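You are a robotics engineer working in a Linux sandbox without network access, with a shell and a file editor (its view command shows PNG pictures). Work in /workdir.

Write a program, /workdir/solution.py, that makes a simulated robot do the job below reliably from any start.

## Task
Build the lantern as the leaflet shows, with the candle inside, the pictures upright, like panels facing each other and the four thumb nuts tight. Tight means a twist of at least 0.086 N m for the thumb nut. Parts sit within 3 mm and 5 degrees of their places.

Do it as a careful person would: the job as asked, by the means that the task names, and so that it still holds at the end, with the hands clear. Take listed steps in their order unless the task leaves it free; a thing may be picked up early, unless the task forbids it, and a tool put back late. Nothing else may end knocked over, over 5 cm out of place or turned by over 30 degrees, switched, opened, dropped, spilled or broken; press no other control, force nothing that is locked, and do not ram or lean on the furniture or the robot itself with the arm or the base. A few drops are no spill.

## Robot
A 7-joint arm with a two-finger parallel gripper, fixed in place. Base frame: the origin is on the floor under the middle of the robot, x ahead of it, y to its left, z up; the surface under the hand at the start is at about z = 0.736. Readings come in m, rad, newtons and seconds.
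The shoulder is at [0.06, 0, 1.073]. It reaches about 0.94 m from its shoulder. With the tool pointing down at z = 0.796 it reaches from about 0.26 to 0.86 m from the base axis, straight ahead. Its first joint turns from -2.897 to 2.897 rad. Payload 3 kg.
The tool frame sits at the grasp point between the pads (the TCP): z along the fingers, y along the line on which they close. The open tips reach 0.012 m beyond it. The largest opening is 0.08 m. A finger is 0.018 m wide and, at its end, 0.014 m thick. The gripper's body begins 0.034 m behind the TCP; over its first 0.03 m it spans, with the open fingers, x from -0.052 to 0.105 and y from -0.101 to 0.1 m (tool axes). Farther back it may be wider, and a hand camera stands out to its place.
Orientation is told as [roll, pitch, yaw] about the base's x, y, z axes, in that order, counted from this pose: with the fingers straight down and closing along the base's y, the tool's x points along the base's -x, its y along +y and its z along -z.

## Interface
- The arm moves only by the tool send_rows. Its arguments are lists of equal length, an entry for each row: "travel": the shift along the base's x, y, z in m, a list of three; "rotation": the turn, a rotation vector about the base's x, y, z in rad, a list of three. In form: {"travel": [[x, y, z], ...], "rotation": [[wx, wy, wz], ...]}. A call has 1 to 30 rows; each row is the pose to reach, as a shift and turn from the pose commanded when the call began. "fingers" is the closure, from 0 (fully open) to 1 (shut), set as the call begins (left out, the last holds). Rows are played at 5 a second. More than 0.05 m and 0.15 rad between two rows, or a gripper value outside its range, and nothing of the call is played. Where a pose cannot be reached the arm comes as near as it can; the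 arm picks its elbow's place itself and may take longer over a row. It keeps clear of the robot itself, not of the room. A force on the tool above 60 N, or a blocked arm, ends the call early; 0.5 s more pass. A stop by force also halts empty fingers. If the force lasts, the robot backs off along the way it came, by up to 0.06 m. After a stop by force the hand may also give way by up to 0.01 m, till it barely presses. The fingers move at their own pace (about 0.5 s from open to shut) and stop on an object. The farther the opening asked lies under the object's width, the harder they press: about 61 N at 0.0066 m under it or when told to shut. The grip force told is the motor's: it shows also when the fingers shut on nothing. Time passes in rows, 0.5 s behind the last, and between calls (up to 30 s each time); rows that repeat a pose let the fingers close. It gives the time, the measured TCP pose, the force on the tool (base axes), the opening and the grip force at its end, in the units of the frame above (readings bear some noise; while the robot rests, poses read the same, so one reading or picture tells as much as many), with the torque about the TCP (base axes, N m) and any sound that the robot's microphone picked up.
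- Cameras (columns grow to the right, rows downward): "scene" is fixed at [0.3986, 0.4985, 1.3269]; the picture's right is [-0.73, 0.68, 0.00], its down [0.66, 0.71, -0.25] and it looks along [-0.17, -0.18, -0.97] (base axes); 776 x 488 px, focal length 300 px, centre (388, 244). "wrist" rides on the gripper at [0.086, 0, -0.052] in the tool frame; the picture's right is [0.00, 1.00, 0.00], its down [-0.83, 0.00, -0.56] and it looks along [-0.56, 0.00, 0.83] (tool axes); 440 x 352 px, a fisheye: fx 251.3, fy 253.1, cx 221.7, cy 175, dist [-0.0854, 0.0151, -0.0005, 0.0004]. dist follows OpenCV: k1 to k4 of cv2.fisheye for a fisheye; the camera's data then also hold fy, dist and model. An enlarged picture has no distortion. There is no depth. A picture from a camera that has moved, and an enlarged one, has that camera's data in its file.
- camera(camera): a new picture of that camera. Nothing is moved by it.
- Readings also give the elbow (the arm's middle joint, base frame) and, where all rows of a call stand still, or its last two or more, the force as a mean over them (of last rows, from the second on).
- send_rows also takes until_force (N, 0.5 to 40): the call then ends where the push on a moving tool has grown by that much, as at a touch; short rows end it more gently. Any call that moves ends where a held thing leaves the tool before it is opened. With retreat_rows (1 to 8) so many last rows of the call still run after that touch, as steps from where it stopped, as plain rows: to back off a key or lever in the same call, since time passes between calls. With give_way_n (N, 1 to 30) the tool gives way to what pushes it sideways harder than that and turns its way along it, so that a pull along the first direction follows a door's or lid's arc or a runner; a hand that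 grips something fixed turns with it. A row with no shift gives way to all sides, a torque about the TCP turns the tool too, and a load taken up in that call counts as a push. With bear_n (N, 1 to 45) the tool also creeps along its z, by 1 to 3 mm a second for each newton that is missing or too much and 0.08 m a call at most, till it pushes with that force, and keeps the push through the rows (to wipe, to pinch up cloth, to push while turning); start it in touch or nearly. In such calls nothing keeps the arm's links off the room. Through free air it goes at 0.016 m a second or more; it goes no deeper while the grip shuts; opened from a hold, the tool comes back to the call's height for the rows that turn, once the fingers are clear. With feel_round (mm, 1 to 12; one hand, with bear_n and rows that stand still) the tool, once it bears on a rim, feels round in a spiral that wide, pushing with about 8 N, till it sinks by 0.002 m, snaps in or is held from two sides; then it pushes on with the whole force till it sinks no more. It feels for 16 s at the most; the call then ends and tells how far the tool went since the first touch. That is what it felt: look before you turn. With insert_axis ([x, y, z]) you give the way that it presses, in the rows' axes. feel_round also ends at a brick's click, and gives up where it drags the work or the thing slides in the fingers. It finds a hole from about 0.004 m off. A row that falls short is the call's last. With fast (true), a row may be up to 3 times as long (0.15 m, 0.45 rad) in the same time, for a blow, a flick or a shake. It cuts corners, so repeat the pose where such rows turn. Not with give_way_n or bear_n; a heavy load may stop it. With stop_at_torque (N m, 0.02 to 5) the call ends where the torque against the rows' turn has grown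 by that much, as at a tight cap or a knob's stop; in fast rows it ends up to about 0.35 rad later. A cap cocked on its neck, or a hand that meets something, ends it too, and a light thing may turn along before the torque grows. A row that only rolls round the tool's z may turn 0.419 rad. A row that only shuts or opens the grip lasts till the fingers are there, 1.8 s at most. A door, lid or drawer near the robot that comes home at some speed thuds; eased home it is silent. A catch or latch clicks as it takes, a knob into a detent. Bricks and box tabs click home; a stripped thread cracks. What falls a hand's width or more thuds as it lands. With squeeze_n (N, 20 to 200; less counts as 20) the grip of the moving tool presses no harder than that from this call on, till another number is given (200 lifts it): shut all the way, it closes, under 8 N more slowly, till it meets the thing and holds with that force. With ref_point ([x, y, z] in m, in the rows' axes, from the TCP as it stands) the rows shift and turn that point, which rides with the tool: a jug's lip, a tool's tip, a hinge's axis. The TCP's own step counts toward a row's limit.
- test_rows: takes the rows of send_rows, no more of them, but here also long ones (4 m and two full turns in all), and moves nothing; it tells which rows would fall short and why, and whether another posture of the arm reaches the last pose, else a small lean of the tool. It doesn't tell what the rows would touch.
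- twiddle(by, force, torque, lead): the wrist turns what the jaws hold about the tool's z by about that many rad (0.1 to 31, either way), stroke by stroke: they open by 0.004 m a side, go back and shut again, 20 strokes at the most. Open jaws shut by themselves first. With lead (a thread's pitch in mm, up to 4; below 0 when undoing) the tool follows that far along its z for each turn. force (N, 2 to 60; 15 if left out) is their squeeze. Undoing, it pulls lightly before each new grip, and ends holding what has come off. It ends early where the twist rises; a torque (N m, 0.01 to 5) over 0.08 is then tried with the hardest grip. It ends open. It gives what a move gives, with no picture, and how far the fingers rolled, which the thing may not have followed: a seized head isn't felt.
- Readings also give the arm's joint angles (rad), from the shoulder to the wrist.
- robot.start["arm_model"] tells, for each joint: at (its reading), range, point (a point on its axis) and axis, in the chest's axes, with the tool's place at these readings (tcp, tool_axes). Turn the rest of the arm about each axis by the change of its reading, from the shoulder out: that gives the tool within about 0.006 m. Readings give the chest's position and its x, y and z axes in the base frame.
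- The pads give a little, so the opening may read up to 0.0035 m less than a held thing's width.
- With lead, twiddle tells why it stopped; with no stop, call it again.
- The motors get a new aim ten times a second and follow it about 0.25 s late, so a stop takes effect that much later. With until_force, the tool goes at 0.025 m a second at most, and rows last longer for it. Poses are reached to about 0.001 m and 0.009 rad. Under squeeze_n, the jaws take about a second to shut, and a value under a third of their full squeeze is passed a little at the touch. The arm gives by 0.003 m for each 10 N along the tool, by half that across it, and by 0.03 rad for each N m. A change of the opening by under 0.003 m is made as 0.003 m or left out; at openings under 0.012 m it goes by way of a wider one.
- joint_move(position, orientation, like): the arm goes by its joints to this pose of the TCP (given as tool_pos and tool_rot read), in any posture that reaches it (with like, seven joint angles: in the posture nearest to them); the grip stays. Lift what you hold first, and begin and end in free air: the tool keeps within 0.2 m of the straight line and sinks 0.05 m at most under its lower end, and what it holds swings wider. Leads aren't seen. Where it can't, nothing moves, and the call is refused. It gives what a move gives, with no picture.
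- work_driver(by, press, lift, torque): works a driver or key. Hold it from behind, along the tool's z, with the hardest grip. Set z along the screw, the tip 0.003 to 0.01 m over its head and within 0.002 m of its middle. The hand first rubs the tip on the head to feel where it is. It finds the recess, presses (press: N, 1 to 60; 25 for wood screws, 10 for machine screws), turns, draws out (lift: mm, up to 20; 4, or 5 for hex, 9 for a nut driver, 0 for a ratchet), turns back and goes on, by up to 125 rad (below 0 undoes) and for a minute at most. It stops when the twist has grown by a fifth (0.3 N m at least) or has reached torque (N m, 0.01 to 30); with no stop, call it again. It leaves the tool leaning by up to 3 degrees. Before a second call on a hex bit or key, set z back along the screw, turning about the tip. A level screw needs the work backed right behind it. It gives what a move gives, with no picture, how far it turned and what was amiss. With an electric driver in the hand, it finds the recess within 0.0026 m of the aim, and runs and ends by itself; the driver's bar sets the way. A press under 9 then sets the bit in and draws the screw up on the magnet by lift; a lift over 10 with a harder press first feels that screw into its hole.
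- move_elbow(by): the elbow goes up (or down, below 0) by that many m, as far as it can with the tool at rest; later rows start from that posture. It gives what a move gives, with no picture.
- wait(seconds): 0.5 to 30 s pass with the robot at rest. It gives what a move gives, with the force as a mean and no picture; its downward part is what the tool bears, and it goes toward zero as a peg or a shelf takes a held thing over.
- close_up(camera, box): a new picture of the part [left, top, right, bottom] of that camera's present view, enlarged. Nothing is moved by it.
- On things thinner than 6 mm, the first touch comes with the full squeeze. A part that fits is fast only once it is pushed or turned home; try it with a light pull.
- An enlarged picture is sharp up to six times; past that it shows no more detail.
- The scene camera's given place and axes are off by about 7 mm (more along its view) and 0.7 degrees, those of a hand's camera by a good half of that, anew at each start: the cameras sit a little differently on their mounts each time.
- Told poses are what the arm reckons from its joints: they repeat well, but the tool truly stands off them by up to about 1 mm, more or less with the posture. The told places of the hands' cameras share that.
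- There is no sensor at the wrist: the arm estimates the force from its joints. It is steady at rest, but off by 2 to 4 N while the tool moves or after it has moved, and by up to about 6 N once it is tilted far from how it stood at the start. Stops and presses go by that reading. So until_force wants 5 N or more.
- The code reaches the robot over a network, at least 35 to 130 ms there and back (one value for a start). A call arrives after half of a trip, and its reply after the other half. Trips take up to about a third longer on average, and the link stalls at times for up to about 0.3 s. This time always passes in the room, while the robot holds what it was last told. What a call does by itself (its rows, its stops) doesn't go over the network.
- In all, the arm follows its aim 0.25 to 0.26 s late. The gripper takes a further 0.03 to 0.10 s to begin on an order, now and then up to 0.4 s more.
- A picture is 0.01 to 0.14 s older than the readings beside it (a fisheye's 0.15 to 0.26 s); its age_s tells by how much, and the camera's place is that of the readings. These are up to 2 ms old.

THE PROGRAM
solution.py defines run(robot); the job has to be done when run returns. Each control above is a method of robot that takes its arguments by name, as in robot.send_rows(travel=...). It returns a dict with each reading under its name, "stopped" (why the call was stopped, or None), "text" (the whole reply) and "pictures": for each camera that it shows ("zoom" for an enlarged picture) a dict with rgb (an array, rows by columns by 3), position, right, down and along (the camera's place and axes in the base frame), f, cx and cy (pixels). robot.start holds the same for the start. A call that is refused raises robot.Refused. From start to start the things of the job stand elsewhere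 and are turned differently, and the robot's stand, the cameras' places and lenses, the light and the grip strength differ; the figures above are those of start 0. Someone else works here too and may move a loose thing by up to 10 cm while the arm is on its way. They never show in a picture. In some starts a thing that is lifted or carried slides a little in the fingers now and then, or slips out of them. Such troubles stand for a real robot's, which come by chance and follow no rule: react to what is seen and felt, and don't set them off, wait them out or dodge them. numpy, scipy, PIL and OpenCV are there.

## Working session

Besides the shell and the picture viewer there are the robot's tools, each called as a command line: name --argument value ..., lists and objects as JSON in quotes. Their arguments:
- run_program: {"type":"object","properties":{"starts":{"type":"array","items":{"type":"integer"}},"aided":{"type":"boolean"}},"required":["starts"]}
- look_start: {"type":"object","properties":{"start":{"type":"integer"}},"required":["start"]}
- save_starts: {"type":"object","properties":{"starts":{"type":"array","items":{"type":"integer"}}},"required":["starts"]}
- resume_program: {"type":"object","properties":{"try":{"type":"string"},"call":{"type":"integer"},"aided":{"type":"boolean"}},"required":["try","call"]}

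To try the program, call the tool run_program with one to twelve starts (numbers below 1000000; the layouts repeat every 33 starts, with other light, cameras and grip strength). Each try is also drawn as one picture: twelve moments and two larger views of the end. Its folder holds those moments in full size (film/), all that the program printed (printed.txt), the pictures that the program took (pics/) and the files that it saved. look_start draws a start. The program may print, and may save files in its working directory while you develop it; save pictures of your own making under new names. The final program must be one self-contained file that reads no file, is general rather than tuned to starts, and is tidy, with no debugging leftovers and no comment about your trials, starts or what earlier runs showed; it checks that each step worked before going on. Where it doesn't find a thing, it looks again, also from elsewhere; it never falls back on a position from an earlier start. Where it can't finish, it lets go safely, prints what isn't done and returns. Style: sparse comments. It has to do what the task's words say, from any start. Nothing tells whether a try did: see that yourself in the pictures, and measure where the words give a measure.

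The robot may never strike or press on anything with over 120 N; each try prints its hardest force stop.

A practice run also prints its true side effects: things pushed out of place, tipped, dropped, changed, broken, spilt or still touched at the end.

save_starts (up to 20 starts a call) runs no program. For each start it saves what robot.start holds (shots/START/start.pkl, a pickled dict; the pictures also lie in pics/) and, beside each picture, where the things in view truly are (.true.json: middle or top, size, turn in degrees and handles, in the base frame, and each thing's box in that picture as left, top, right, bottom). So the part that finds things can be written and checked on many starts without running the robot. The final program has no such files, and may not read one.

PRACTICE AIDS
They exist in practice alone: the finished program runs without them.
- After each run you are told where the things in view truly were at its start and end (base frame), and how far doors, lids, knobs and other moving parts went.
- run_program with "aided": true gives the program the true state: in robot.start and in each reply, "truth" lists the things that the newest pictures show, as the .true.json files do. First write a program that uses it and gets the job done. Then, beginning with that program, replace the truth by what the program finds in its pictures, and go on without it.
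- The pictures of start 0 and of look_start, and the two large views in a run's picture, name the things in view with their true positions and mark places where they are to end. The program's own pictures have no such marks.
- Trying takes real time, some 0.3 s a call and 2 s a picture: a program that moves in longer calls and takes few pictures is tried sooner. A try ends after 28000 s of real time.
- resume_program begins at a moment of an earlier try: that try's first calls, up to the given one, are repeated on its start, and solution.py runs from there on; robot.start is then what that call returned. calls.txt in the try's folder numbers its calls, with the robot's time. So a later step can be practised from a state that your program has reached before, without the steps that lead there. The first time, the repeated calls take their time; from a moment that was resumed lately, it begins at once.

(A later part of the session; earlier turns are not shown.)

```bash
cd /workdir && cat src/10_geom.py src/20_arm.py src/50_hand.py
```

```text
import contextlib
import copy
import itertools
from functools import cache, cached_property

import cv2
import numpy as np
from scipy import ndimage
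from scipy.optimize import least_squares
from scipy.spatial import ConvexHull, cKDTree
from scipy.spatial.transform import Rotation

UP = np.array([0.0, 0.0, 1.0])
QUARTER = np.pi / 2


class Trouble(Exception):
    """A step did not work out."""


# ---------------------------------------------------------------- geometry

def unit(v):
    v = np.asarray(v, float)
    return v / (np.linalg.norm(v, axis=-1, keepdims=True) + 1e-12)


def norm(v):
    return np.sqrt(np.square(v).sum(-1))


def wrap(angle, period=2 * np.pi):
    return (angle + period / 2) % period - period / 2


def turn(vector):
    return cv2.Rodrigues(np.asarray(vector, float))[0]


def turn_of(matrix):
    return Rotation.from_matrix(matrix).as_rotvec()


def heading(angle):
    return np.array([np.cos(angle), np.sin(angle), 0.0])


def bearing(v):
    return np.arctan2(v[1], v[0])


def swing(a, b):
    """The shortest turn that takes direction a to direction b, as a rotation vector."""
    axis = np.cross(a, b)
    return unit(axis) * np.arctan2(norm(axis), np.dot(a, b))


def grid(*axes):
    return np.stack(np.meshgrid(*axes, indexing="ij"), -1).reshape(-1, len(axes)).astype(float)


class Pose:
    def __init__(self, p=(0, 0, 0), R=None):
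        self.p = np.array(p, float)
        self.R = np.eye(3) if R is None else np.array(R, float)

    def __matmul__(self, other):
        R = self.R @ other.R
        return Pose(self.out(other.p), 1.5 * R - 0.5 * R @ R.T @ R)  # keeps long products orthonormal

    def out(self, points):
        return np.asarray(points, float) @ self.R.T + self.p

    def into(self, points):
        return (np.asarray(points, float) - self.p) @ self.R

    def inv(self):
        return Pose(-self.p @ self.R, self.R.T)

    def shifted(self, d):
        return Pose(self.p + d, self.R)

    def raised(self, dz):
        return self.shifted(UP * dz)

    def at_height(self, z):
        return self.raised(z - self.p[2])

    def turned(self, vector, about=None):
        about = self.p if about is None else about
        R = turn(vector)
        return Pose(about + R @ (self.p - about), R @ self.R)

    @property
    def axis(self):
        return self.R[:, 2]

    @property
    def yaw(self):
        return bearing(self.R[:, 0])

    @property
    def tilt(self):
        return np.arccos(np.clip(self.R[2, 2], -1, 1))


def upright(p, yaw=0.0):
    return Pose(p, turn(UP * yaw))


# ---------------------------------------------------------------- arm and hand camera

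SHOULDER = np.array([0.06, 0.0, 1.073])
TOOL_DOWN = np.diag([-1.0, 1.0, -1.0])
UPPER_ARM, FOREARM = 0.3266, 0.3928
ROLL_MIDDLE, ROLL_HALF = 0.785, 2.86
MOUNT = Pose([0.0862, 0, -0.0525], turn([0, -0.5969, 0]) @ turn(UP * QUARTER))


def tool_pose(p, yaw, lean=(0, 0, 0)):
    """The hand camera looks along yaw; lean is a rotation vector that tips the tool."""
    return Pose(p, turn(lean) @ turn(UP * yaw) @ TOOL_DOWN)


def middle_yaw(place):
    return bearing(place - SHOULDER) + ROLL_MIDDLE


def yaw_and_lean(tool):
    """Inverse of tool_pose, with the yaw on the branch that the last joint can reach."""
    lean = swing(-UP, tool.axis)
    yaw, middle = bearing(-(turn(-lean) @ tool.R)[:, 0]), middle_yaw(tool.p)
    return middle + wrap(yaw - middle), lean


def posture(tool):
    """With the elbow up: the wrist's frame, the elbow, the last joint's angle off mid range, the forearm's twist."""
    flange = tool.out([0, 0, -0.207])
    side = unit(flange - SHOULDER + 0.01 * UP)
    for _ in range(4):
        side = unit(side - (side @ tool.axis) * tool.axis)
        wrist, roll = flange - 0.088 * side, np.arctan2(-side @ tool.R[:, 1], -side @ tool.R[:, 0])
        span = wrist - SHOULDER
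        ahead, length = heading(bearing(span)), np.clip(norm(span), 0.1, UPPER_ARM + FOREARM - 1e-4)
        dip = np.arccos((FOREARM ** 2 + length ** 2 - UPPER_ARM ** 2) / (2 * FOREARM * length))
        slope = np.arctan2(span[2], span @ ahead) - dip
        forearm = np.cos(slope - 0.212) * ahead + np.sin(slope - 0.212) * UP
        over = unit(UP - forearm[2] * forearm + 0.05 * ahead)
        straight = forearm @ tool.axis > 0.96
        side = over if straight else forearm
    elbow = wrist - FOREARM * (np.cos(slope) * ahead + np.sin(slope) * UP)
    twist = 0 if straight else np.arctan2(abs(ahead[0] * tool.axis[1] - ahead[1] * tool.axis[0]), -over @ tool.axis)
    hinge = unit(np.cross(flange - wrist, tool.axis))
    return Pose(wrist, np.c_[forearm, hinge, np.cross(forearm, hinge)]), elbow, wrap(roll - ROLL_MIDDLE), twist


def effort(tool):
    """Grows from zero as the arm nears its limits, and is infinite beyond them."""
    wrist, _, roll, twist = posture(tool)
    stretch, roll_limit = norm(wrist.p - SHOULDER), ROLL_HALF - 0.12 if tool.axis[2] < -0.94 else 1.8
    if not 0.24 < stretch < 0.712 or abs(roll) > roll_limit or twist > 1.8 or norm((tool.p - SHOULDER)[:2]) < 0.29:
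        return np.inf
    return 10 * max(0, stretch - 0.675, 0.35 - stretch) + max(0, abs(roll) - roll_limit + 0.45) + max(0, twist - 1.5)


def within_reach(tool):
    for _ in range(3):
        excess = norm(posture(tool)[0].p - SHOULDER) - 0.716
        if excess > 0:
            tool = tool.shifted(-excess * heading(bearing(tool.p - SHOULDER)))
    return tool


def between(start, goal, step):
    """Poses that lead from start to goal, gently at both ends."""
    (yaw0, lean0), (yaw1, lean1) = yaw_and_lean(start), yaw_and_lean(goal)
    angle = np.hypot(yaw1 - yaw0, norm(lean1 - lean0))
    count = int(1.4 * max(norm(goal.p - start.p) / step, angle / 0.12)) + 1
    times = np.arange(1, count + 1) / count
    poses = [tool_pose(start.p + t * (goal.p - start.p), yaw0 + t * (yaw1 - yaw0), lean0 + t * (lean1 - lean0))
             for t in times - 0.08 * np.sin(2 * np.pi * times)]
    return [within_reach(pose) for pose in poses]


class View:
    """A pinhole picture with the pose of its camera."""

    def __init__(self, picture, correction=Pose()):
        self.rgb = np.ascontiguousarray(picture["rgb"], np.uint8)
        self.f = picture["f"]
        self.centre = np.array([picture["cx"], picture["cy"]]) - 0.5
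        axes = np.array([picture["right"], picture["down"], picture["along"]]).T
        self.told = Pose(picture["position"], Rotation.from_matrix(axes).as_matrix())
        self.eye = self.told @ correction
        self.tool = self.told @ MOUNT.inv()
        self.opening = 0.08

    def project(self, points):
        c = self.eye.into(points)
        return c[..., :2] / np.maximum(c[..., 2:], 1e-3) * self.f + self.centre

    def rays(self, pixels):
        flat = (np.asarray(pixels, float) - self.centre) / self.f
        return unit(np.concatenate([flat, np.ones_like(flat[..., :1])], -1)) @ self.eye.R.T

    def on_level(self, pixels, z):
        rays = self.rays(pixels)
        return self.eye.p + rays * (z - self.eye.p[2]) / np.minimum(rays[..., 2:], -1e-3)

    def covers(self, pixels, margin=1):
        return np.all((pixels >= margin) & (pixels <= np.array(self.rgb.shape[1::-1]) - 1 - margin), -1)

    def colours(self, points):
        column, row = np.moveaxis(np.clip(np.rint(self.project(points)), 0, len(self.rgb) - 1).astype(int), -1, 0)
        return self.smooth[row, column]

    def in_hand(self):
        """The same picture, placed in the tool's frame."""
        view = copy.copy(self)
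        view.eye, view.tool = self.tool.inv() @ self.eye, Pose()
        return view

    @cached_property
    def smooth(self):
        return cv2.GaussianBlur(self.rgb.astype(np.float32), (0, 0), 0.9)

    @cached_property
    def edges(self):
        """Edge points to a fraction of a pixel, and the angles of their normals."""
        image = np.sqrt(self.smooth + 60)
        gx, gy = cv2.Scharr(image, -1, 1, 0) / 32, cv2.Scharr(image, -1, 0, 1) / 32
        xx, xy, yy = (gx * gx).sum(2), (gx * gy).sum(2), (gy * gy).sum(2)
        strength = np.sqrt((xx + yy + np.hypot(xx - yy, 2 * xy)) / 2)
        at = np.argwhere(strength > max(0.04, 3.3 * np.percentile(strength, 25))).T
        peak, angle = strength[tuple(at)], np.arctan2(2 * xy, xx - yy)[tuple(at)] / 2
        step = np.array([np.sin(angle), np.cos(angle)])
        ahead, behind = (ndimage.map_coordinates(strength, at + s * step, order=1, cval=99) for s in (1, -1))
        keep = (peak > ahead) & (peak >= behind)
        ridges = np.zeros(strength.shape, np.uint8)
        ridges[tuple(at[:, keep])] = 1
        chain = cv2.connectedComponents(ridges)[1][tuple(at)]
        keep &= np.bincount(chain, peak)[chain] > 0.7
        shift = (ahead - behind)[keep] / (2 * (2 * peak - ahead - behind)[keep])
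        return (at[:, keep] + shift * step[:, keep]).T[:, ::-1], angle[keep]

    @cached_property
    def edge_maps(self):
        """For eight directions, each pixel's distance to the nearest such edge point and its number."""
        pixels, angle = self.edges
        column, row = np.rint(pixels).astype(int).T
        distance, number = [], []
        for direction in np.arange(8) * np.pi / 8:
            chosen = np.flatnonzero(np.abs(wrap(angle - direction, np.pi)) < 0.4)
            owner = np.full(self.rgb.shape[:2], -1, np.int32)
            owner[row[chosen], column[chosen]] = chosen
            far, label = cv2.distanceTransformWithLabels(np.uint8(owner < 0), cv2.DIST_L2, 5,
                                                         labelType=cv2.DIST_LABEL_PIXEL)
            distance.append(np.minimum(far, 999).astype(np.float16))
            number.append(np.r_[0, owner[owner >= 0]].astype(np.uint16)[label])
        return np.array(distance), np.array(number)


class Arm:
    def __init__(self, robot):
        self.robot = robot
        self.lens, self.model = robot.start["pictures"]["wrist"], robot.start["arm_model"]
        self.correction = Pose()
        self.note(robot.start)
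        self.aim = self.tool

    def note(self, reply):
        self.reply = reply
        self.tool = Pose(reply["tool_pos"], Rotation.from_euler("xyz", reply["tool_rot"]).as_matrix() @ TOOL_DOWN)
        self.opening = reply["grip_width"]

    def rows(self, poses):
        return dict(travel=[(q.p - self.aim.p).tolist() for q in poses],
                    rotation=[turn_of(q.R @ self.aim.R.T).tolist() for q in poses])

    def play(self, poses, **options):
        """Tells whether the arm met something on the way."""
        for i in range(0, len(poses), 30):
            batch = poses[i:i + 30]
            self.note(self.robot.send_rows(**self.rows(batch), **options))
            if self.reply["stopped"] or "leant" in self.reply["text"]:
                self.aim = self.tool
                return True
            self.aim = batch[-1]
        return False

    def move(self, *goals, step=0.04, rest=0, **options):
        poses = [pose for a, b in zip((self.aim,) + goals, goals) for pose in between(a, b, step)]
        return self.play(poses + poses[-1:] * rest, **options)

    def glide(self, *goals, step=0.04, rest=4):
        """Moves through free air and comes to rest."""
        stopped = self.move(*goals, step=step, rest=rest)
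        astray = norm(self.tool.p - self.aim.p) > 0.0025 or norm(turn_of(self.tool.R @ self.aim.R.T)) > 0.025
        if astray and not stopped:
            self.aim = self.locate()
            stopped = self.move(goals[-1], rest=4)
        if stopped:
            raise Trouble("the arm was stopped on its way")

    def align(self, goal, point=(0, 0, 0), tolerance=0.0008):
        """Tries aims near the goal and keeps the one that puts this point of the tool best."""
        tried = []
        self.glide(goal, step=0.02)
        twist = turn_of(goal.R @ self.locate().R.T)
        if norm(twist) > 0.0075:
            self.glide(self.aim.turned(0.8 * twist), rest=8)
            self.locate()
        for gain in (1, 0.6, 0.6, 0.6, None):
            miss = self.tool.out(point) - goal.out(point)
            tried.append((norm(miss * [1, 1, 0.2]), self.aim))
            if tried[-1][0] < tolerance:
                return
            if norm(miss) > 0.015:
                raise Trouble("the arm falls short of its aim")
            self.glide(self.aim.shifted(-gain * miss) if gain else min(tried, key=lambda t: t[0])[1])
            self.locate()

    def lower(self, z, force=9, step=0.02):
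        """Goes straight down to about that height and tells how far it was held back."""
        drop = round(self.tool.p[2] - z, 3)
        start, z = self.aim, self.tool.p[2] - drop
        touched = self.move(start.raised(-drop), step=step, rest=3, until_force=force)
        short = self.locate().p[2] - z
        if touched or short > 0.0009:
            self.move(start.raised(round(short, 3) - drop), rest=2)
            self.locate()
        return short

    def wiggle(self, radius):
        """Rubs the held part round in a spiral while it presses lightly."""
        pressed = self.aim.raised(-0.0013)
        spiral = [pressed.shifted(radius * t ** 0.5 * heading(5 * np.pi * t)) for t in np.linspace(0, 1, 21)]
        self.play(spiral + spiral[:1] * 3)
        self.locate()

    def twiddle(self, by, force, torque, lead):
        """Turns what is between the jaws and tells whether that torque was reached."""
        self.note(self.robot.twiddle(by=float(by), force=force, torque=torque, lead=float(np.sign(by)) * lead * 1000))
        self.aim = self.locate()
        return "torque asked" in (self.reply["stopped"] or "")

    def wrench(self):
        """A brisk clockwise turn till the pads slip; its inertia and a light push hold the work against it."""
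        opening = self.opening
        self.shut(40)
        push = round(self.reply["finger_force"] * 1e-4, 3)
        steps = [(0, 1), (0, 1), (0, 1), (0.38, 1), (0.41, 1), (0.425, 1), (0.435, 0.5), (0.445, 0)]
        if self.play([self.aim.turned(-UP * angle).raised(-push * share) for angle, share in steps]):
            raise Trouble("the last turn was cut short")
        self.open_to(opening)

    def elbow_is_up(self):
        return norm(self.reply["elbow"] - posture(self.tool)[1]) < 0.1

    def raise_elbow(self):
        if not self.elbow_is_up():
            with contextlib.suppress(self.robot.Refused):
                self.note(self.robot.move_elbow(by=0.2))

    def marks(self, angles):
        """Where three points that ride with the tool are at these joint angles."""
        pose, model = Pose(), self.model
        for axis, point, angle in zip(np.array(model["axis"]), np.array(model["point"]), angles - model["at"]):
            pose = pose @ Pose().turned(axis * angle, point)
        return pose.out(np.eye(3)).ravel()

    def square_elbow(self):
        """Swings the elbow to where posture() has it, with the tool in place."""
        reply, angles = self.reply, np.array(self.reply["joint angles"])
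        if norm(reply["elbow"] - posture(self.tool)[1]) < 0.015:
< truncated lines 376-400 >
...                     for a, b in zip(way, way[1:]) for angle, radius, z, roll in np.linspace(a, b, 36)])
        self.aim = self.locate()
        self.raise_elbow()

    def open_to(self, width):
        self.move(self.aim, rest=2, fingers=max(0, 1 - width / 0.08))

    def shut(self, squeeze):
        self.move(self.aim, rest=5, fingers=1, squeeze_n=squeeze)

    def lens_pixel(self, flat):
        radius = norm(flat) + 1e-9
        angle = np.arctan(radius)
        bent = angle * (1 + sum(k * angle ** (2 * i + 2) for i, k in enumerate(self.lens["dist"])))
        return flat * bent / radius * [self.lens["f"], self.lens["fy"]] + [self.lens["cx"], self.lens["cy"]]

    def shoot(self, box):
        reply = self.robot.close_up(camera="wrist", box=[int(b) for b in box])
        view = View(reply["pictures"]["zoom"], self.correction)
        view.opening = self.opening
        self.tool = view.tool
        return view

    def locate(self):
        """A picture tells the tool's pose more finely than the readings do."""
        return self.shoot([180, 120, 260, 200]).tool

    def look(self, points, margin=0.01):
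        """An enlarged picture of the hand camera that shows these points."""
        c = (self.tool @ MOUNT @ self.correction).into(np.atleast_2d(points))
        depth = np.maximum(c[:, 2:], 0.03)
        low, high = ((c[:, :2] - margin) / depth).min(0), ((c[:, :2] + margin) / depth).max(0)
        middle, half = (low + high) / 2, np.maximum((high - low) / 2, 0.14)
        k = np.array([self.lens_pixel(middle + half * s) for s in grid([-1, 1], [-1, 1])])
        left, top = np.clip([k[:2, 0].max(), k[::2, 1].max()], 0, [400, 312])
        right, bottom = np.clip([k[2:, 0].min(), k[1::2, 1].min()], [left + 30, top + 30], [440, 352])
        return self.shoot(np.round([left, top, right, bottom]))


# ---------------------------------------------------------------- picking and placing

TURNS = np.arange(24) * np.pi / 12
SLANTS = np.arange(-4, 5) * 0.19
GRIP_HEIGHT = {POST: POST_LENGTH - 0.008, PANEL: PANEL_HEIGHT - 0.009, ROOF: 0.036, CANDLE: 0.039, NUT: 0.0145,
               BASE: 0.148, LANTERN: POST_TOP + 0.036}
SIDE_GRIP = {POST: POST_LENGTH - 0.02, CANDLE: 0.03, NUT: 0.013}
WIDTH = {POST: 0.02, PANEL: 0.003, ROOF: 0.023, CANDLE: 0.038, NUT: 0.017, BASE: 0.006, LANTERN: 0.023}
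SLACK, AWKWARD = 0.014, 1.4
TCP = np.zeros((1, 3))


def span(shape, grip):
    """How far the jaws must be apart to go round a thing."""
    return 2 * np.abs(grip.into(shape.corners)[:, 1]).max() if shape is NUT else WIDTH[shape]


def grip_at(point, yaw, tilt):
    return tool_pose(point, yaw, heading(yaw + QUARTER) * tilt)


def top_grips(shape, most_tilt):
    """Tool poses in the frame of a standing thing, each with a cost."""
    yaws = {POST: TURNS[::6], PANEL: TURNS[::12], ROOF: TURNS[::6], LANTERN: TURNS[::6]}.get(shape, TURNS)
    tilts = np.arange(-most_tilt, most_tilt + 0.01, 0.1)
    return [(grip_at(UP * GRIP_HEIGHT[shape], yaw, tilt), 2 * abs(tilt)) for yaw in yaws for tilt in tilts]


def side_grips(shape, slants, skews=(0,)):
    """Grips of a lying thing; with a positive slant and no skew the hand comes from over its top end."""
    grips, lying = [], on_its_side(shape)
    for side, slant, skew in grid([1, -1], slants, skews):
        along = SIDE_GRIP[shape] + 0.007 * np.sin(slant) * (skew == 0)
        tool = grip_at(lying.out(UP * along), bearing(side * lying.axis) + skew, side * slant)
        lowest = 0.012 * np.cos(slant) + 0.009 * abs(np.sin(slant)) + 0.002
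        cost = 0.3 * (skew != 0) + 0.5 * abs(np.sin(2 * skew))
        grips.append((lying.inv() @ tool.at_height(max(tool.p[2], lowest)), cost))
    return grips


def any_grips(thing):
    if thing.standing:
        return top_grips(thing.shape, 0.6)
    return side_grips(thing.shape, SLANTS, TURNS[:12] if thing.shape is NUT else [0])


def rod_grips(rods):
    return [(tool_pose(rod + UP * GRIP_HEIGHT[BASE], bearing(rod) + side, heading(bearing(rod) + QUARTER) * lean),
             abs(lean - 0.05)) for rod in rods for side in (QUARTER, -QUARTER) for lean in (0.05, 0.1, 0.15)]


def strain(room, tool, opening, rise=0.04, daring=0.0):
    """How awkward a tool pose is; infinite if the arm cannot take it and go up from there."""
    cost = effort(tool)
    if cost == np.inf:
        return cost
    clearance = room.clearance(tool, opening)
    brushing = room.brushing(tool, opening) if daring and clearance == 0 else 1
    if clearance < MARGINS[0] and brushing > daring:
        return np.inf
    tightness = 0.004 / clearance if clearance else 5 + 30 * brushing
    return tightness + max(cost, effort(tool.raised(rise))) + 0.3 * (np.pi - tool.tilt) ** 2


def least_strain(room, shape, pose, grips):
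    return min(cost + strain(room, pose @ grip, span(shape, grip) + SLACK) for grip, cost in grips)


def handier_end(room, post):
    """Either end of a lying post can count as its top."""
    ends = post.pose, post.pose.turned(UP * np.pi, post.middle)
    return min(ends, key=lambda pose: least_strain(room, POST, pose, any_grips(post)))


def hemmed_in(room, thing):
    covered = room.chart.read(room.layers[2], thing.corners).max() > thing.pose.p[2] + 0.02
    return covered or least_strain(room, thing.shape, thing.pose, any_grips(thing)) > AWKWARD


class Hand:
    def __init__(self, arm, scene):
        self.arm, self.scene = arm, scene
        self.held, self.grip, self.origin = None, None, None
        self.doubts, self.dice = 0, np.random.default_rng(0)

    def travel(self, goal):
        """Goes up, across and down to the goal, no higher than it must."""
        arm, start = self.arm, self.arm.aim
        if norm((goal.p - start.p)[:2]) < 0.006 and norm(turn_of(goal.R @ start.R.T)) < 0.05:
            return arm.glide(goal)
        room, routes, margin = self.scene.room(self.held), [], 0.014 if self.held else 0.034
        load = self.grip.out(np.vstack([self.held.shape.points, self.held.shape.corners])) if self.held else TCP
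        straight, aside = between(start, goal, 0.01), unit(np.cross(UP, goal.p - start.p))
        for offset in (0, 0.04, -0.04, 0.08, -0.08) if self.held is self.scene.base else (0,):
            via = straight[len(straight) // 2].shifted(offset * aside)
            path = between(start, via, 0.02) + between(via, goal, 0.02)
            z, ceiling = max(start.p[2], goal.p[2], room.z + 0.05), room.z + 0.36
            while z < ceiling and any(room.clearance(pose.at_height(z), arm.opening, load) < margin for pose in path):
                z += 0.01
            stops = [start, via, goal] if offset else [start, goal]
            routes.append((z + 0.1 * abs(offset), [pose.at_height(z) for pose in stops]))
        stops = min(routes, key=lambda route: route[0])[1]
        if posture(goal)[0].p[2] < room.z + 0.3:
            arm.glide(*stops)
            arm.square_elbow()
            stops = []
        arm.glide(*stops, goal)
        arm.raise_elbow()

    def plan(self, thing, grips, goals, rise=0.04, then=()):
        """The best grip of a thing and the best of its goals, where one of the later grips should work."""
        room, opening = self.scene.room(thing), WIDTH[thing.shape] + SLACK
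        if thing is self.held:
            picks = [(0, self.grip.inv())]
        else:
            daring = 0.1 * max(0, self.doubts - 1)
            picks = [(strain(room, thing.pose @ grip, span(thing.shape, grip) + SLACK, daring=daring)
                      + cost + self.doubts * self.dice.random() / 4, grip) for grip, cost in grips]
        later = self.scene.later_room(thing) if then else None
        outlook = cache(lambda goal: min(5, least_strain(later, thing.shape, goal, then)) if then else 0)
        goals, least, best = sorted(goals, key=lambda g: g[1]), np.inf, None
        for pick, grip in sorted(picks, key=lambda p: p[0])[:24]:
            for goal, cost in goals:
                if pick + cost + 0.15 >= least:
                    break
                total = pick + cost + strain(room, goal @ grip, opening - 0.004, rise)
                if total < least and total + outlook(goal) < least:
                    least, best = total + outlook(goal), (grip, goal)
        return best

    def take(self, thing, grip):
        arm, shape = self.arm, thing.shape
        arm.open_to(span(shape, grip) + SLACK)
        over, views = (thing.pose @ grip).raised(0.04), []
        sideways = min((over.raised(0.01).turned(UP * yaw) for yaw in (1.2, -1.2)), key=effort)
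        for tool in [sideways] * (shape is PANEL) + [over]:
            self.travel(tool)
            views.append(arm.look(thing.corners))
        free = sliding(shape, thing.pose, 0.006)
        pose, share = fit(shape, thing.pose, views, free, self.scene.shapes(thing), shape.middle)
        if share < STILL_THERE:
            raise Trouble(f"the {thing.name} is not where it was")
        self.scene.move(thing, pose)
        arm.align((pose @ grip).raised(0.032))
        if arm.lower((pose @ grip).p[2]) > 0.002:
            raise Trouble(f"the hand met something at the {thing.name}")
        arm.shut(40 if shape is CANDLE else 200)
        if not WIDTH[shape] - 0.002 < arm.opening < span(shape, grip) + 0.004:
            raise Trouble(f"the fingers missed the {thing.name}")
        self.held, self.origin, thing.host, tool = thing, pose, None, arm.locate()
        if not thing.standing and arm.opening < WIDTH[shape] + 0.002:
            pose = pose.turned(UP * wrap(bearing(tool.R[:, 1]) + QUARTER - bearing(pose.axis), np.pi), tool.p)
        self.grip = tool.inv() @ pose

    def sense_grip(self):
        """Measures how the held thing sits, allowing for a slide in the fingers."""
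        arm, shape = self.arm, self.held.shape
        views, pivot = [arm.look((arm.tool @ self.grip).out(shape.corners), 0.012).in_hand()], self.grip.into(TCP[0])
        rocking = np.array([0.015, 0.004 if shape is PANEL else 0.03, 0.03]) * (shape not in (NUT, CANDLE))
        play = 0.0007 if shape is PANEL else 0.002
        grip, share = fit(shape, self.grip, views, freedoms(play, 0.001, play, *rocking), pivot=pivot, step=0.0008)
        wide = freedoms(0.008 * (shape is not PANEL), 0.001, 0.012, 0.2 * (shape is BASE), 0.25)
        if shape is NUT:
            wide = np.vstack([freedoms(0.004, 0.002, 0.005), turning(grip.R.T[:2], 0.5)])
        slid = fit(shape, grip, views, wide, pivot=pivot, tries=8)[0]
        narrow = freedoms(play / 2, 0.001, play / 2, *rocking)
        slid, slid_share = fit(shape, slid, views, narrow, pivot=pivot, step=0.0008)
        if max(share, slid_share) < STILL_THERE:
            raise Trouble(f"the {self.held.name} slipped")
        self.grip = slid if slid_share > share + 0.06 else grip
        self.scene.move(self.held, arm.tool @ self.grip)

    def lift(self, height):
        self.arm.glide(self.arm.aim.raised(height), step=0.015)

    def let_go(self):
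        self.arm.open_to(self.arm.opening + SLACK - 0.004)
        self.held = None

    def slide_in(self, goal, gates):
        """Lowers the held part to its goal, past each height where it can catch, and tells how far it stays short."""
        arm, tool = self.arm, goal @ self.grip.inv()
        arm.align(tool.raised(gates[0] + 0.005), self.grip.p, 0.0005)
        for height, limit in [(gate - 0.0022, 0.001) for gate in gates] + [(-0.0005, 0.0028)]:
            radii = [0.0035, 0.0025, 0.0015]
            while arm.lower(tool.p[2] + height) > limit:
                if not radii:
                    return arm.tool.p[2] - tool.p[2]
                arm.wiggle(radii.pop())
        return 0

    def set_down(self, goal):
        arm, thing = self.arm, self.held
        self.travel((goal @ self.grip.inv()).raised(0.02))
        if arm.tool.out(MOUNT.p)[2] > goal.p[2] + 0.02:
            with contextlib.suppress(Trouble):
                self.sense_grip()
        tool = goal @ self.grip.inv()
        arm.glide(tool.raised(0.01))
        arm.lower(tool.p[2] - 0.001, 15, 0.002)
        self.let_go()
        self.scene.move(thing, goal)
        self.lift(0.04)

    def put_away(self):
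        """Frees the hand: a panel goes back into the rack, anything else onto the table."""
        thing = self.held
        if thing.shape is PANEL:
            slot = upright(self.origin.out(UP * SLOT / 2), self.origin.yaw).raised(-SLOT / 2)
            self.travel((slot @ self.grip.inv()).raised(SLOT + 0.02))
            if self.slide_in(slot, [SLOT]) > SLOT / 2:
                raise Trouble("the panel does not go into the rack")
            self.let_go()
            thing.pose, thing.host = self.origin, self.scene.rack
            self.lift(0.04)
        else:
            self.set_down(thing.shape in SIDE_GRIP and self.plan_move([thing])[2] or self.origin)

    def plan_standing(self, thing):
        shape = thing.shape
        goals = [(upright(place, yaw), cost) for place, cost in self.scene.stands(thing) for yaw in TURNS]
        grips = any_grips(thing) if thing.standing else side_grips(shape, SLANTS[4:])
        then = top_grips(shape, 0.1)[::4] if shape is CANDLE else top_grips(shape, 0)
        return self.plan(thing, grips, goals, then=then)

    def plan_lying(self, thing):
        if thing.standing and thing is not self.held:
            return None
        lying, spots = on_its_side(thing.shape), self.scene.free_spots(thing)
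        goals = [(upright(place, yaw) @ lying, cost) for place, cost in spots for yaw in TURNS[::2]]
        return self.plan(thing, any_grips(thing), goals, then=side_grips(thing.shape, SLANTS[6:8]))

    def plan_move(self, things):
        for planner, thing in itertools.product([self.plan_standing, self.plan_lying], things):
            plan = planner(thing)
            if plan:
                return thing, *plan
        return None, None, None

    def move_one(self, things):
        """Stands one of these things in the open or else lays it there, and tells which."""
        thing, grip, goal = self.plan_move(things)
        if thing:
            self.take(thing, grip)
            self.lift(0.03)
            self.sense_grip()
            if norm(turn_of(self.grip.R @ grip.R)) > 0.08:
                goal = self.plan_move([thing])[2] or goal
            self.set_down(goal)
        return thing

    def take_one(self, things, goals, rise):
        """Takes one of some like things in a grip that suits one of the goals, and tells which goal."""
        grips = top_grips(things[0].shape, 0 if things[0].shape is NUT else 0.4)
        for _ in range(5):
            for thing in things:
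                plan = thing.standing and self.plan(thing, grips, [(goal, 0) for goal in goals], rise)
                if plan:
                    self.take(thing, plan[0])
                    return plan[1]
            if things[0].shape not in SIDE_GRIP or not self.move_one(things):
                break
        raise Trouble(f"there is no way to take a {things[0].name}")
```

```bash
cd /workdir && cat src/60_build.py
```

```text
# ---------------------------------------------------------------- the assembly

PITCH, THREAD, SEATED, HALF_ROLL = 0.001, 0.0055, 0.002, 2.2
SEAT_TORQUE, TIGHT_TORQUE = 0.08, 0.1
GATES = {CANDLE: [PLATE - SEAT], POST: [ROD_TOP - SEAT, STUD_FOOT - SEAT, PLATE - SEAT], PANEL: [POST_TOP - PLATE],
         ROOF: [ROD_TOP - POST_TOP, STUD_FOOT - POST_TOP], NUT: [ROD_TOP - ROOF_TOP - THREAD]}


class Builder:
    def __init__(self, arm, scene):
        self.arm, self.scene, self.hand = arm, scene, Hand(arm, scene)

    def measure_base(self, spots=(), spin=0.0):
        """Measures the base anew; it may have turned along with the tool by up to spin."""
        arm, scene, base = self.arm, self.scene, self.scene.base
        views = [arm.look(base.corners)] + [arm.look(base.pose.out(spot), 0.025) for spot in spots]
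        guesses = [base.pose.turned(-UP * angle, arm.tool.p) for angle in np.arange(0, spin + 0.05, 0.1)]
        play, pivot = 0.002 * (base.shape is BASE), base.pose.into(arm.tool.p)
        for reach in (1, 3):
            free = freedoms(0.005 * reach, 0.005 * reach, play, play, play, 0.05 * reach)
            pose, share = best_of(fit(base.shape, guess, views, free, scene.shapes(base), pivot) for guess in guesses)
            if share > SURE:
                break
        if share < (STILL_THERE if spin else LIKELY):
            raise Trouble(f"the {base.name} is not where it was")
        scene.move(base, pose)

    def measure_stud(self, top):
        view = self.arm.look(top, 0.015)
        pose, share = fit(STUD, Pose(top), [view], freedoms(0.0015, 0.0015), self.scene.shapes(self.scene.base))
        return pose.p if share > LIKELY else top

    def measure_grooves(self, place):
        """The pose of a panel whose edges lie in the grooves of the two posts next to that place."""
        mouths = []
        for end in place.out(PANEL_HALF * [[1, 0, 0], [-1, 0, 0]]):
            post = min(self.scene.posts, key=lambda p: norm(p.pose.p - end))
            view, free = self.arm.look(post.pose.out(UP * POST_LENGTH), 0.024), freedoms(0.002, 0.002, rz=0.08)
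            pose, share = fit(POST, post.pose, [view], free, self.scene.shapes(post), step=0.0008)
            if share < LIKELY:
                raise Trouble("a post is not in its place")
            post.pose = pose
            mouths.append(min(pose.out(circle(0.0085, POST_LENGTH, 4)), key=lambda mouth: norm(mouth - place.p)))
        return upright(np.mean(mouths, 0), bearing(mouths[0] - mouths[1])).at_height(place.p[2])

    def target(self, slot):
        """Where the held part must go, from new pictures of the part and its place."""
        arm, hand, base = self.arm, self.hand, self.scene.base
        shape = hand.held.shape
        entry = GATES[shape][0]
        hover, spots = (base.pose @ slot @ hand.grip.inv()).raised(entry + 0.014), [slot.p + UP * entry]
        if shape is ROOF:
            hover = hover.shifted(-0.04 * hover.R[:, 0])
            spots = sorted(RODS + UP * ROD_TOP, key=lambda rod: norm(base.pose.out(rod) - hover.out(MOUNT.p)))[:2]
        hand.travel(hover)
        hand.sense_grip()
        self.measure_base(spots)
        if shape is PANEL:
            return self.measure_grooves(base.pose @ slot)
        mouth = base.pose.out(slot.p + UP * entry)
        return upright(self.measure_stud(mouth) if shape is NUT else mouth, (base.pose @ slot).yaw).raised(-entry)

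    def insert(self, things, slots):
        """Brings one of these things into one of these equivalent poses on the base and holds it there."""
        arm, hand, base, gates = self.arm, self.hand, self.scene.base, GATES[things[0].shape]
        loose = [thing for thing in things if thing.host is not base]
        if not loose:
            raise Trouble(f"no {things[0].name} is left")
        slot = base.pose.inv() @ hand.take_one(loose, [base.pose @ slot for slot in slots], gates[0] + 0.016)
        if hand.held.shape is NUT:
            tool = base.pose @ slot @ hand.grip.inv()
            slot = slot.turned(UP * (middle_yaw(tool.p) + HALF_ROLL - yaw_and_lean(tool)[0]))
        for _ in range(3):
            goal = self.target(slot)
            if strain(self.scene.room(hand.held), goal @ hand.grip.inv(), arm.opening, gates[0]) == np.inf:
                break
            short = hand.slide_in(goal, gates)
            if not short:
                hand.held.pose = base.pose @ slot
                return hand.held
            hand.lift(gates[0] + 0.014 - short)
        hand.put_away()
        raise Trouble(f"a {things[0].name} does not go in")

    def occupant(self, things, slot, tolerance):
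        place = (self.scene.base.pose @ slot).out(things[0].shape.middle)
        return next((t for t in things if t.standing and norm(t.middle - place) < tolerance), None)

    def install(self, things, slots):
        thing, base = self.occupant(things, slots[0], 0.002), self.scene.base
        if thing:
            thing.host = base
            return
        thing = self.insert(things, slots)
        self.hand.let_go()
        self.hand.lift(0.04)
        thing.host, view, free = base, self.arm.look(thing.corners), freedoms(0.0015, 0.0015, rz=0.02)
        for _ in range(2):
            pose, share = fit(thing.shape, thing.pose, [view], free, self.scene.shapes(thing))
            if share > LIKELY and norm(pose.p - thing.pose.p) < 0.0025:
                return
            with contextlib.suppress(Trouble):
                self.measure_base()
        thing.host = None
        raise Trouble(f"the {thing.name} does not sit right")

    def centre_on(self, nut):
        """Puts the open jaws round a nut on its stud, and tells its height over the roof."""
        arm, base = self.arm, self.scene.base
        if arm.opening < WIDTH[NUT] or norm((arm.tool.p - nut.pose.out(UP * GRIP_HEIGHT[NUT])) * [1, 1, 0.4]) > 0.006:
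            arm.open_to(WIDTH[NUT] + SLACK)
            self.hand.travel(tool_pose(nut.pose.out(UP * 0.05), middle_yaw(nut.pose.p)))
        pose, share = fit(NUT, nut.pose.raised(-0.002), [arm.look(nut.corners, 0.012)], freedoms(0.004, 0.004, 0.005))
        if share < STILL_THERE:
            nut.host = None
            raise Trouble("a nut is not on its stud")
        self.scene.move(base, base.pose.shifted((pose.p - nut.pose.p) * [1, 1, 0]))
        arm.align(tool_pose(pose.out(UP * GRIP_HEIGHT[NUT]), yaw_and_lean(arm.aim)[0]), tolerance=0.0006)
        return base.pose.into(pose.p)[2] - ROOF_TOP

    def run_down(self, nut):
        arm = self.arm
        for force in (20, 20, 20, 25, 25, 30, 30):
            turns = self.centre_on(nut) / PITCH
            if not arm.twiddle(np.clip(2 * np.pi * turns + 5, 5, 24), force, SEAT_TORQUE, PITCH):
                continue
            if self.centre_on(nut) < SEATED:
                return
            arm.twiddle(-7, 30, 0.3, PITCH)
        raise Trouble("a nut does not run down")

    def start_thread(self, slots):
        """Sets a nut on its stud and rolls it into the thread before the jaws first open."""
        arm, nut = self.arm, self.insert(self.scene.nuts, slots)
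        for drop in (PITCH, 0):
            arm.play([arm.aim.turned(-UP * angle, nut.pose.p).raised(-drop) for angle in np.linspace(0, HALF_ROLL, 18)])
        self.hand.let_go()
        return nut

    def screw_on(self, rod):
        slots = [upright(rod + UP * (ROOF_TOP + THREAD), yaw) for yaw in TURNS]
        nut = self.occupant(self.scene.nuts, slots[0], 0.008) or self.start_thread(slots)
        nut.host = self.scene.base
        self.run_down(nut)
        self.hand.lift(0.04)

    def tighten(self, nut):
        """Proves that the nut resists, then ends on a forward turn, as a stop by torque eases it a little."""
        arm, base = self.arm, self.scene.base
        for _ in range(12):
            self.centre_on(nut)
            yaw, reached = base.pose.yaw, arm.twiddle(0.2, 60, TIGHT_TORQUE, PITCH)
            self.measure_base(spin=0.3)
            if reached or wrap(yaw - base.pose.yaw) > 0.12:
                if self.centre_on(nut) > SEATED:
                    self.run_down(nut)
                arm.wrench()
                self.measure_base(spin=0.4)
                return self.hand.lift(0.04)
        raise Trouble("a nut does not come tight")

    def make_room(self, things):
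        """Moves small things away that would be hard to take when their turn comes."""
        while things:
            things = [t for t in things if t.stray and hemmed_in(self.scene.later_room(t), t)]
            moved = self.hand.move_one(things)
            things = [t for t in things if moved and t is not moved]

    def base_grips(self):
        """The base can be lifted by a bare rod, and by the roof's knob once nuts hold it."""
        scene = self.scene
        if scene.base.shape is LANTERN:
            return top_grips(LANTERN, 0.1) if sum(nut.host is scene.base for nut in scene.nuts) > 1 else []
        return rod_grips([rod for rod in RODS if not self.occupant(scene.posts, Pose(rod + UP * SEAT), 0.01)])

    def bring_base(self):
        scene, hand, base, grips = self.scene, self.hand, self.scene.base, self.base_grips()
        for may_park in (True, False):
            scene.site = site = choose_site(scene, may_park) if grips else None
            if not site:
                return
            self.make_room(scene.things)
            plan = hand.plan(base, grips, [(site, 0)])
            if not plan or np.any(scene.room(base).heights * scene.chart.patch(site.out(BASE.corners))):
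                raise Trouble("the base cannot be brought within reach")
            hand.take(base, plan[0])
            hand.lift(0.025)
            hand.sense_grip()
            hand.set_down(site)
            scene.site = None
            self.measure_base()

    def steps(self):
        scene = self.scene
        yield "base", self.bring_base, ()
        yield "candle", self.install, ([scene.candle], [upright(UP * SEAT, yaw) for yaw in TURNS])
        yield "nuts", self.make_room, (scene.nuts,)
        rods = sorted(RODS, key=lambda rod: -norm(scene.base.pose.out(rod) - SHOULDER))
        for rod in rods:
            yield "posts", self.install, (scene.posts, [upright(rod + UP * SEAT, yaw) for yaw in TURNS[::6]])
        for pair, sides in (scene.panels[:2], TURNS[[0, 12]]), (scene.panels[2:], TURNS[[6, 18]]):
            for side in sides:
                foot = 0.052 * heading(side) + UP * PLATE
                yield "panels", self.install, (pair, [upright(foot, side + QUARTER), upright(foot, side - QUARTER)])
        yield "roof", self.install, ([scene.roof], [upright(UP * POST_TOP, yaw) for yaw in TURNS[::6]])
        yield "roof", scene.close_lantern, ()
        for rod in rods:
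            yield "nuts", self.screw_on, (rod,)
        for nut in scene.nuts:
            yield "nuts", self.tighten, (nut,)

    def free_hand(self):
        arm, hand = self.arm, self.hand
        arm.aim = arm.locate()
        if hand.held and arm.opening < WIDTH[hand.held.shape] / 2:
            self.scene.move(hand.held, hand.origin)
            hand.held = None
        if not hand.held and arm.reply["finger_force"] > 3:
            arm.open_to(arm.opening + 0.01)
        arm.move(arm.aim.raised(0.02), rest=4)
        if hand.held:
            hand.put_away()

    def recover(self):
        self.free_hand()
        self.scene.look_again()
        for post in self.scene.posts:
            if not post.standing:
                post.pose = handier_end(self.scene.room(post), post)
        self.bring_base()

    def give_up(self):
        """Lets go of anything held where it is borne, and lifts the hand clear."""
        arm = self.arm
            self.free_hand()
        with contextlib.suppress(arm.robot.Refused):
            if self.hand.held:
                arm.lower(self.scene.z)
                self.hand.let_go()
            arm.move(arm.aim.at_height(self.scene.z + 0.3))

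    def build(self):
        steps = self.steps()
        for name, action, arguments in steps:
            for attempt in range(6):
                self.hand.doubts = attempt
                try:
                    if attempt:
                        self.recover()
                    action(*arguments)
                    break
                except Exception as trouble:
                    reason = trouble
            else:
                print(f"Not done: {', '.join(dict.fromkeys([name] + [step[0] for step in steps]))} ({reason}).")
                return self.give_up()
        self.hand.lift(0.12)
        print("The lantern is built and its four nuts are tight.")


def run(robot):
    arm = Arm(robot)
    for _ in range(3):
        try:
            arm.open_to(0.08)
            scene = Scene(arm)
        except Exception as trouble:
            reason = trouble
        else:
            return Builder(arm, scene).build()
    print(f"Not done: the whole lantern ({reason}).")
```

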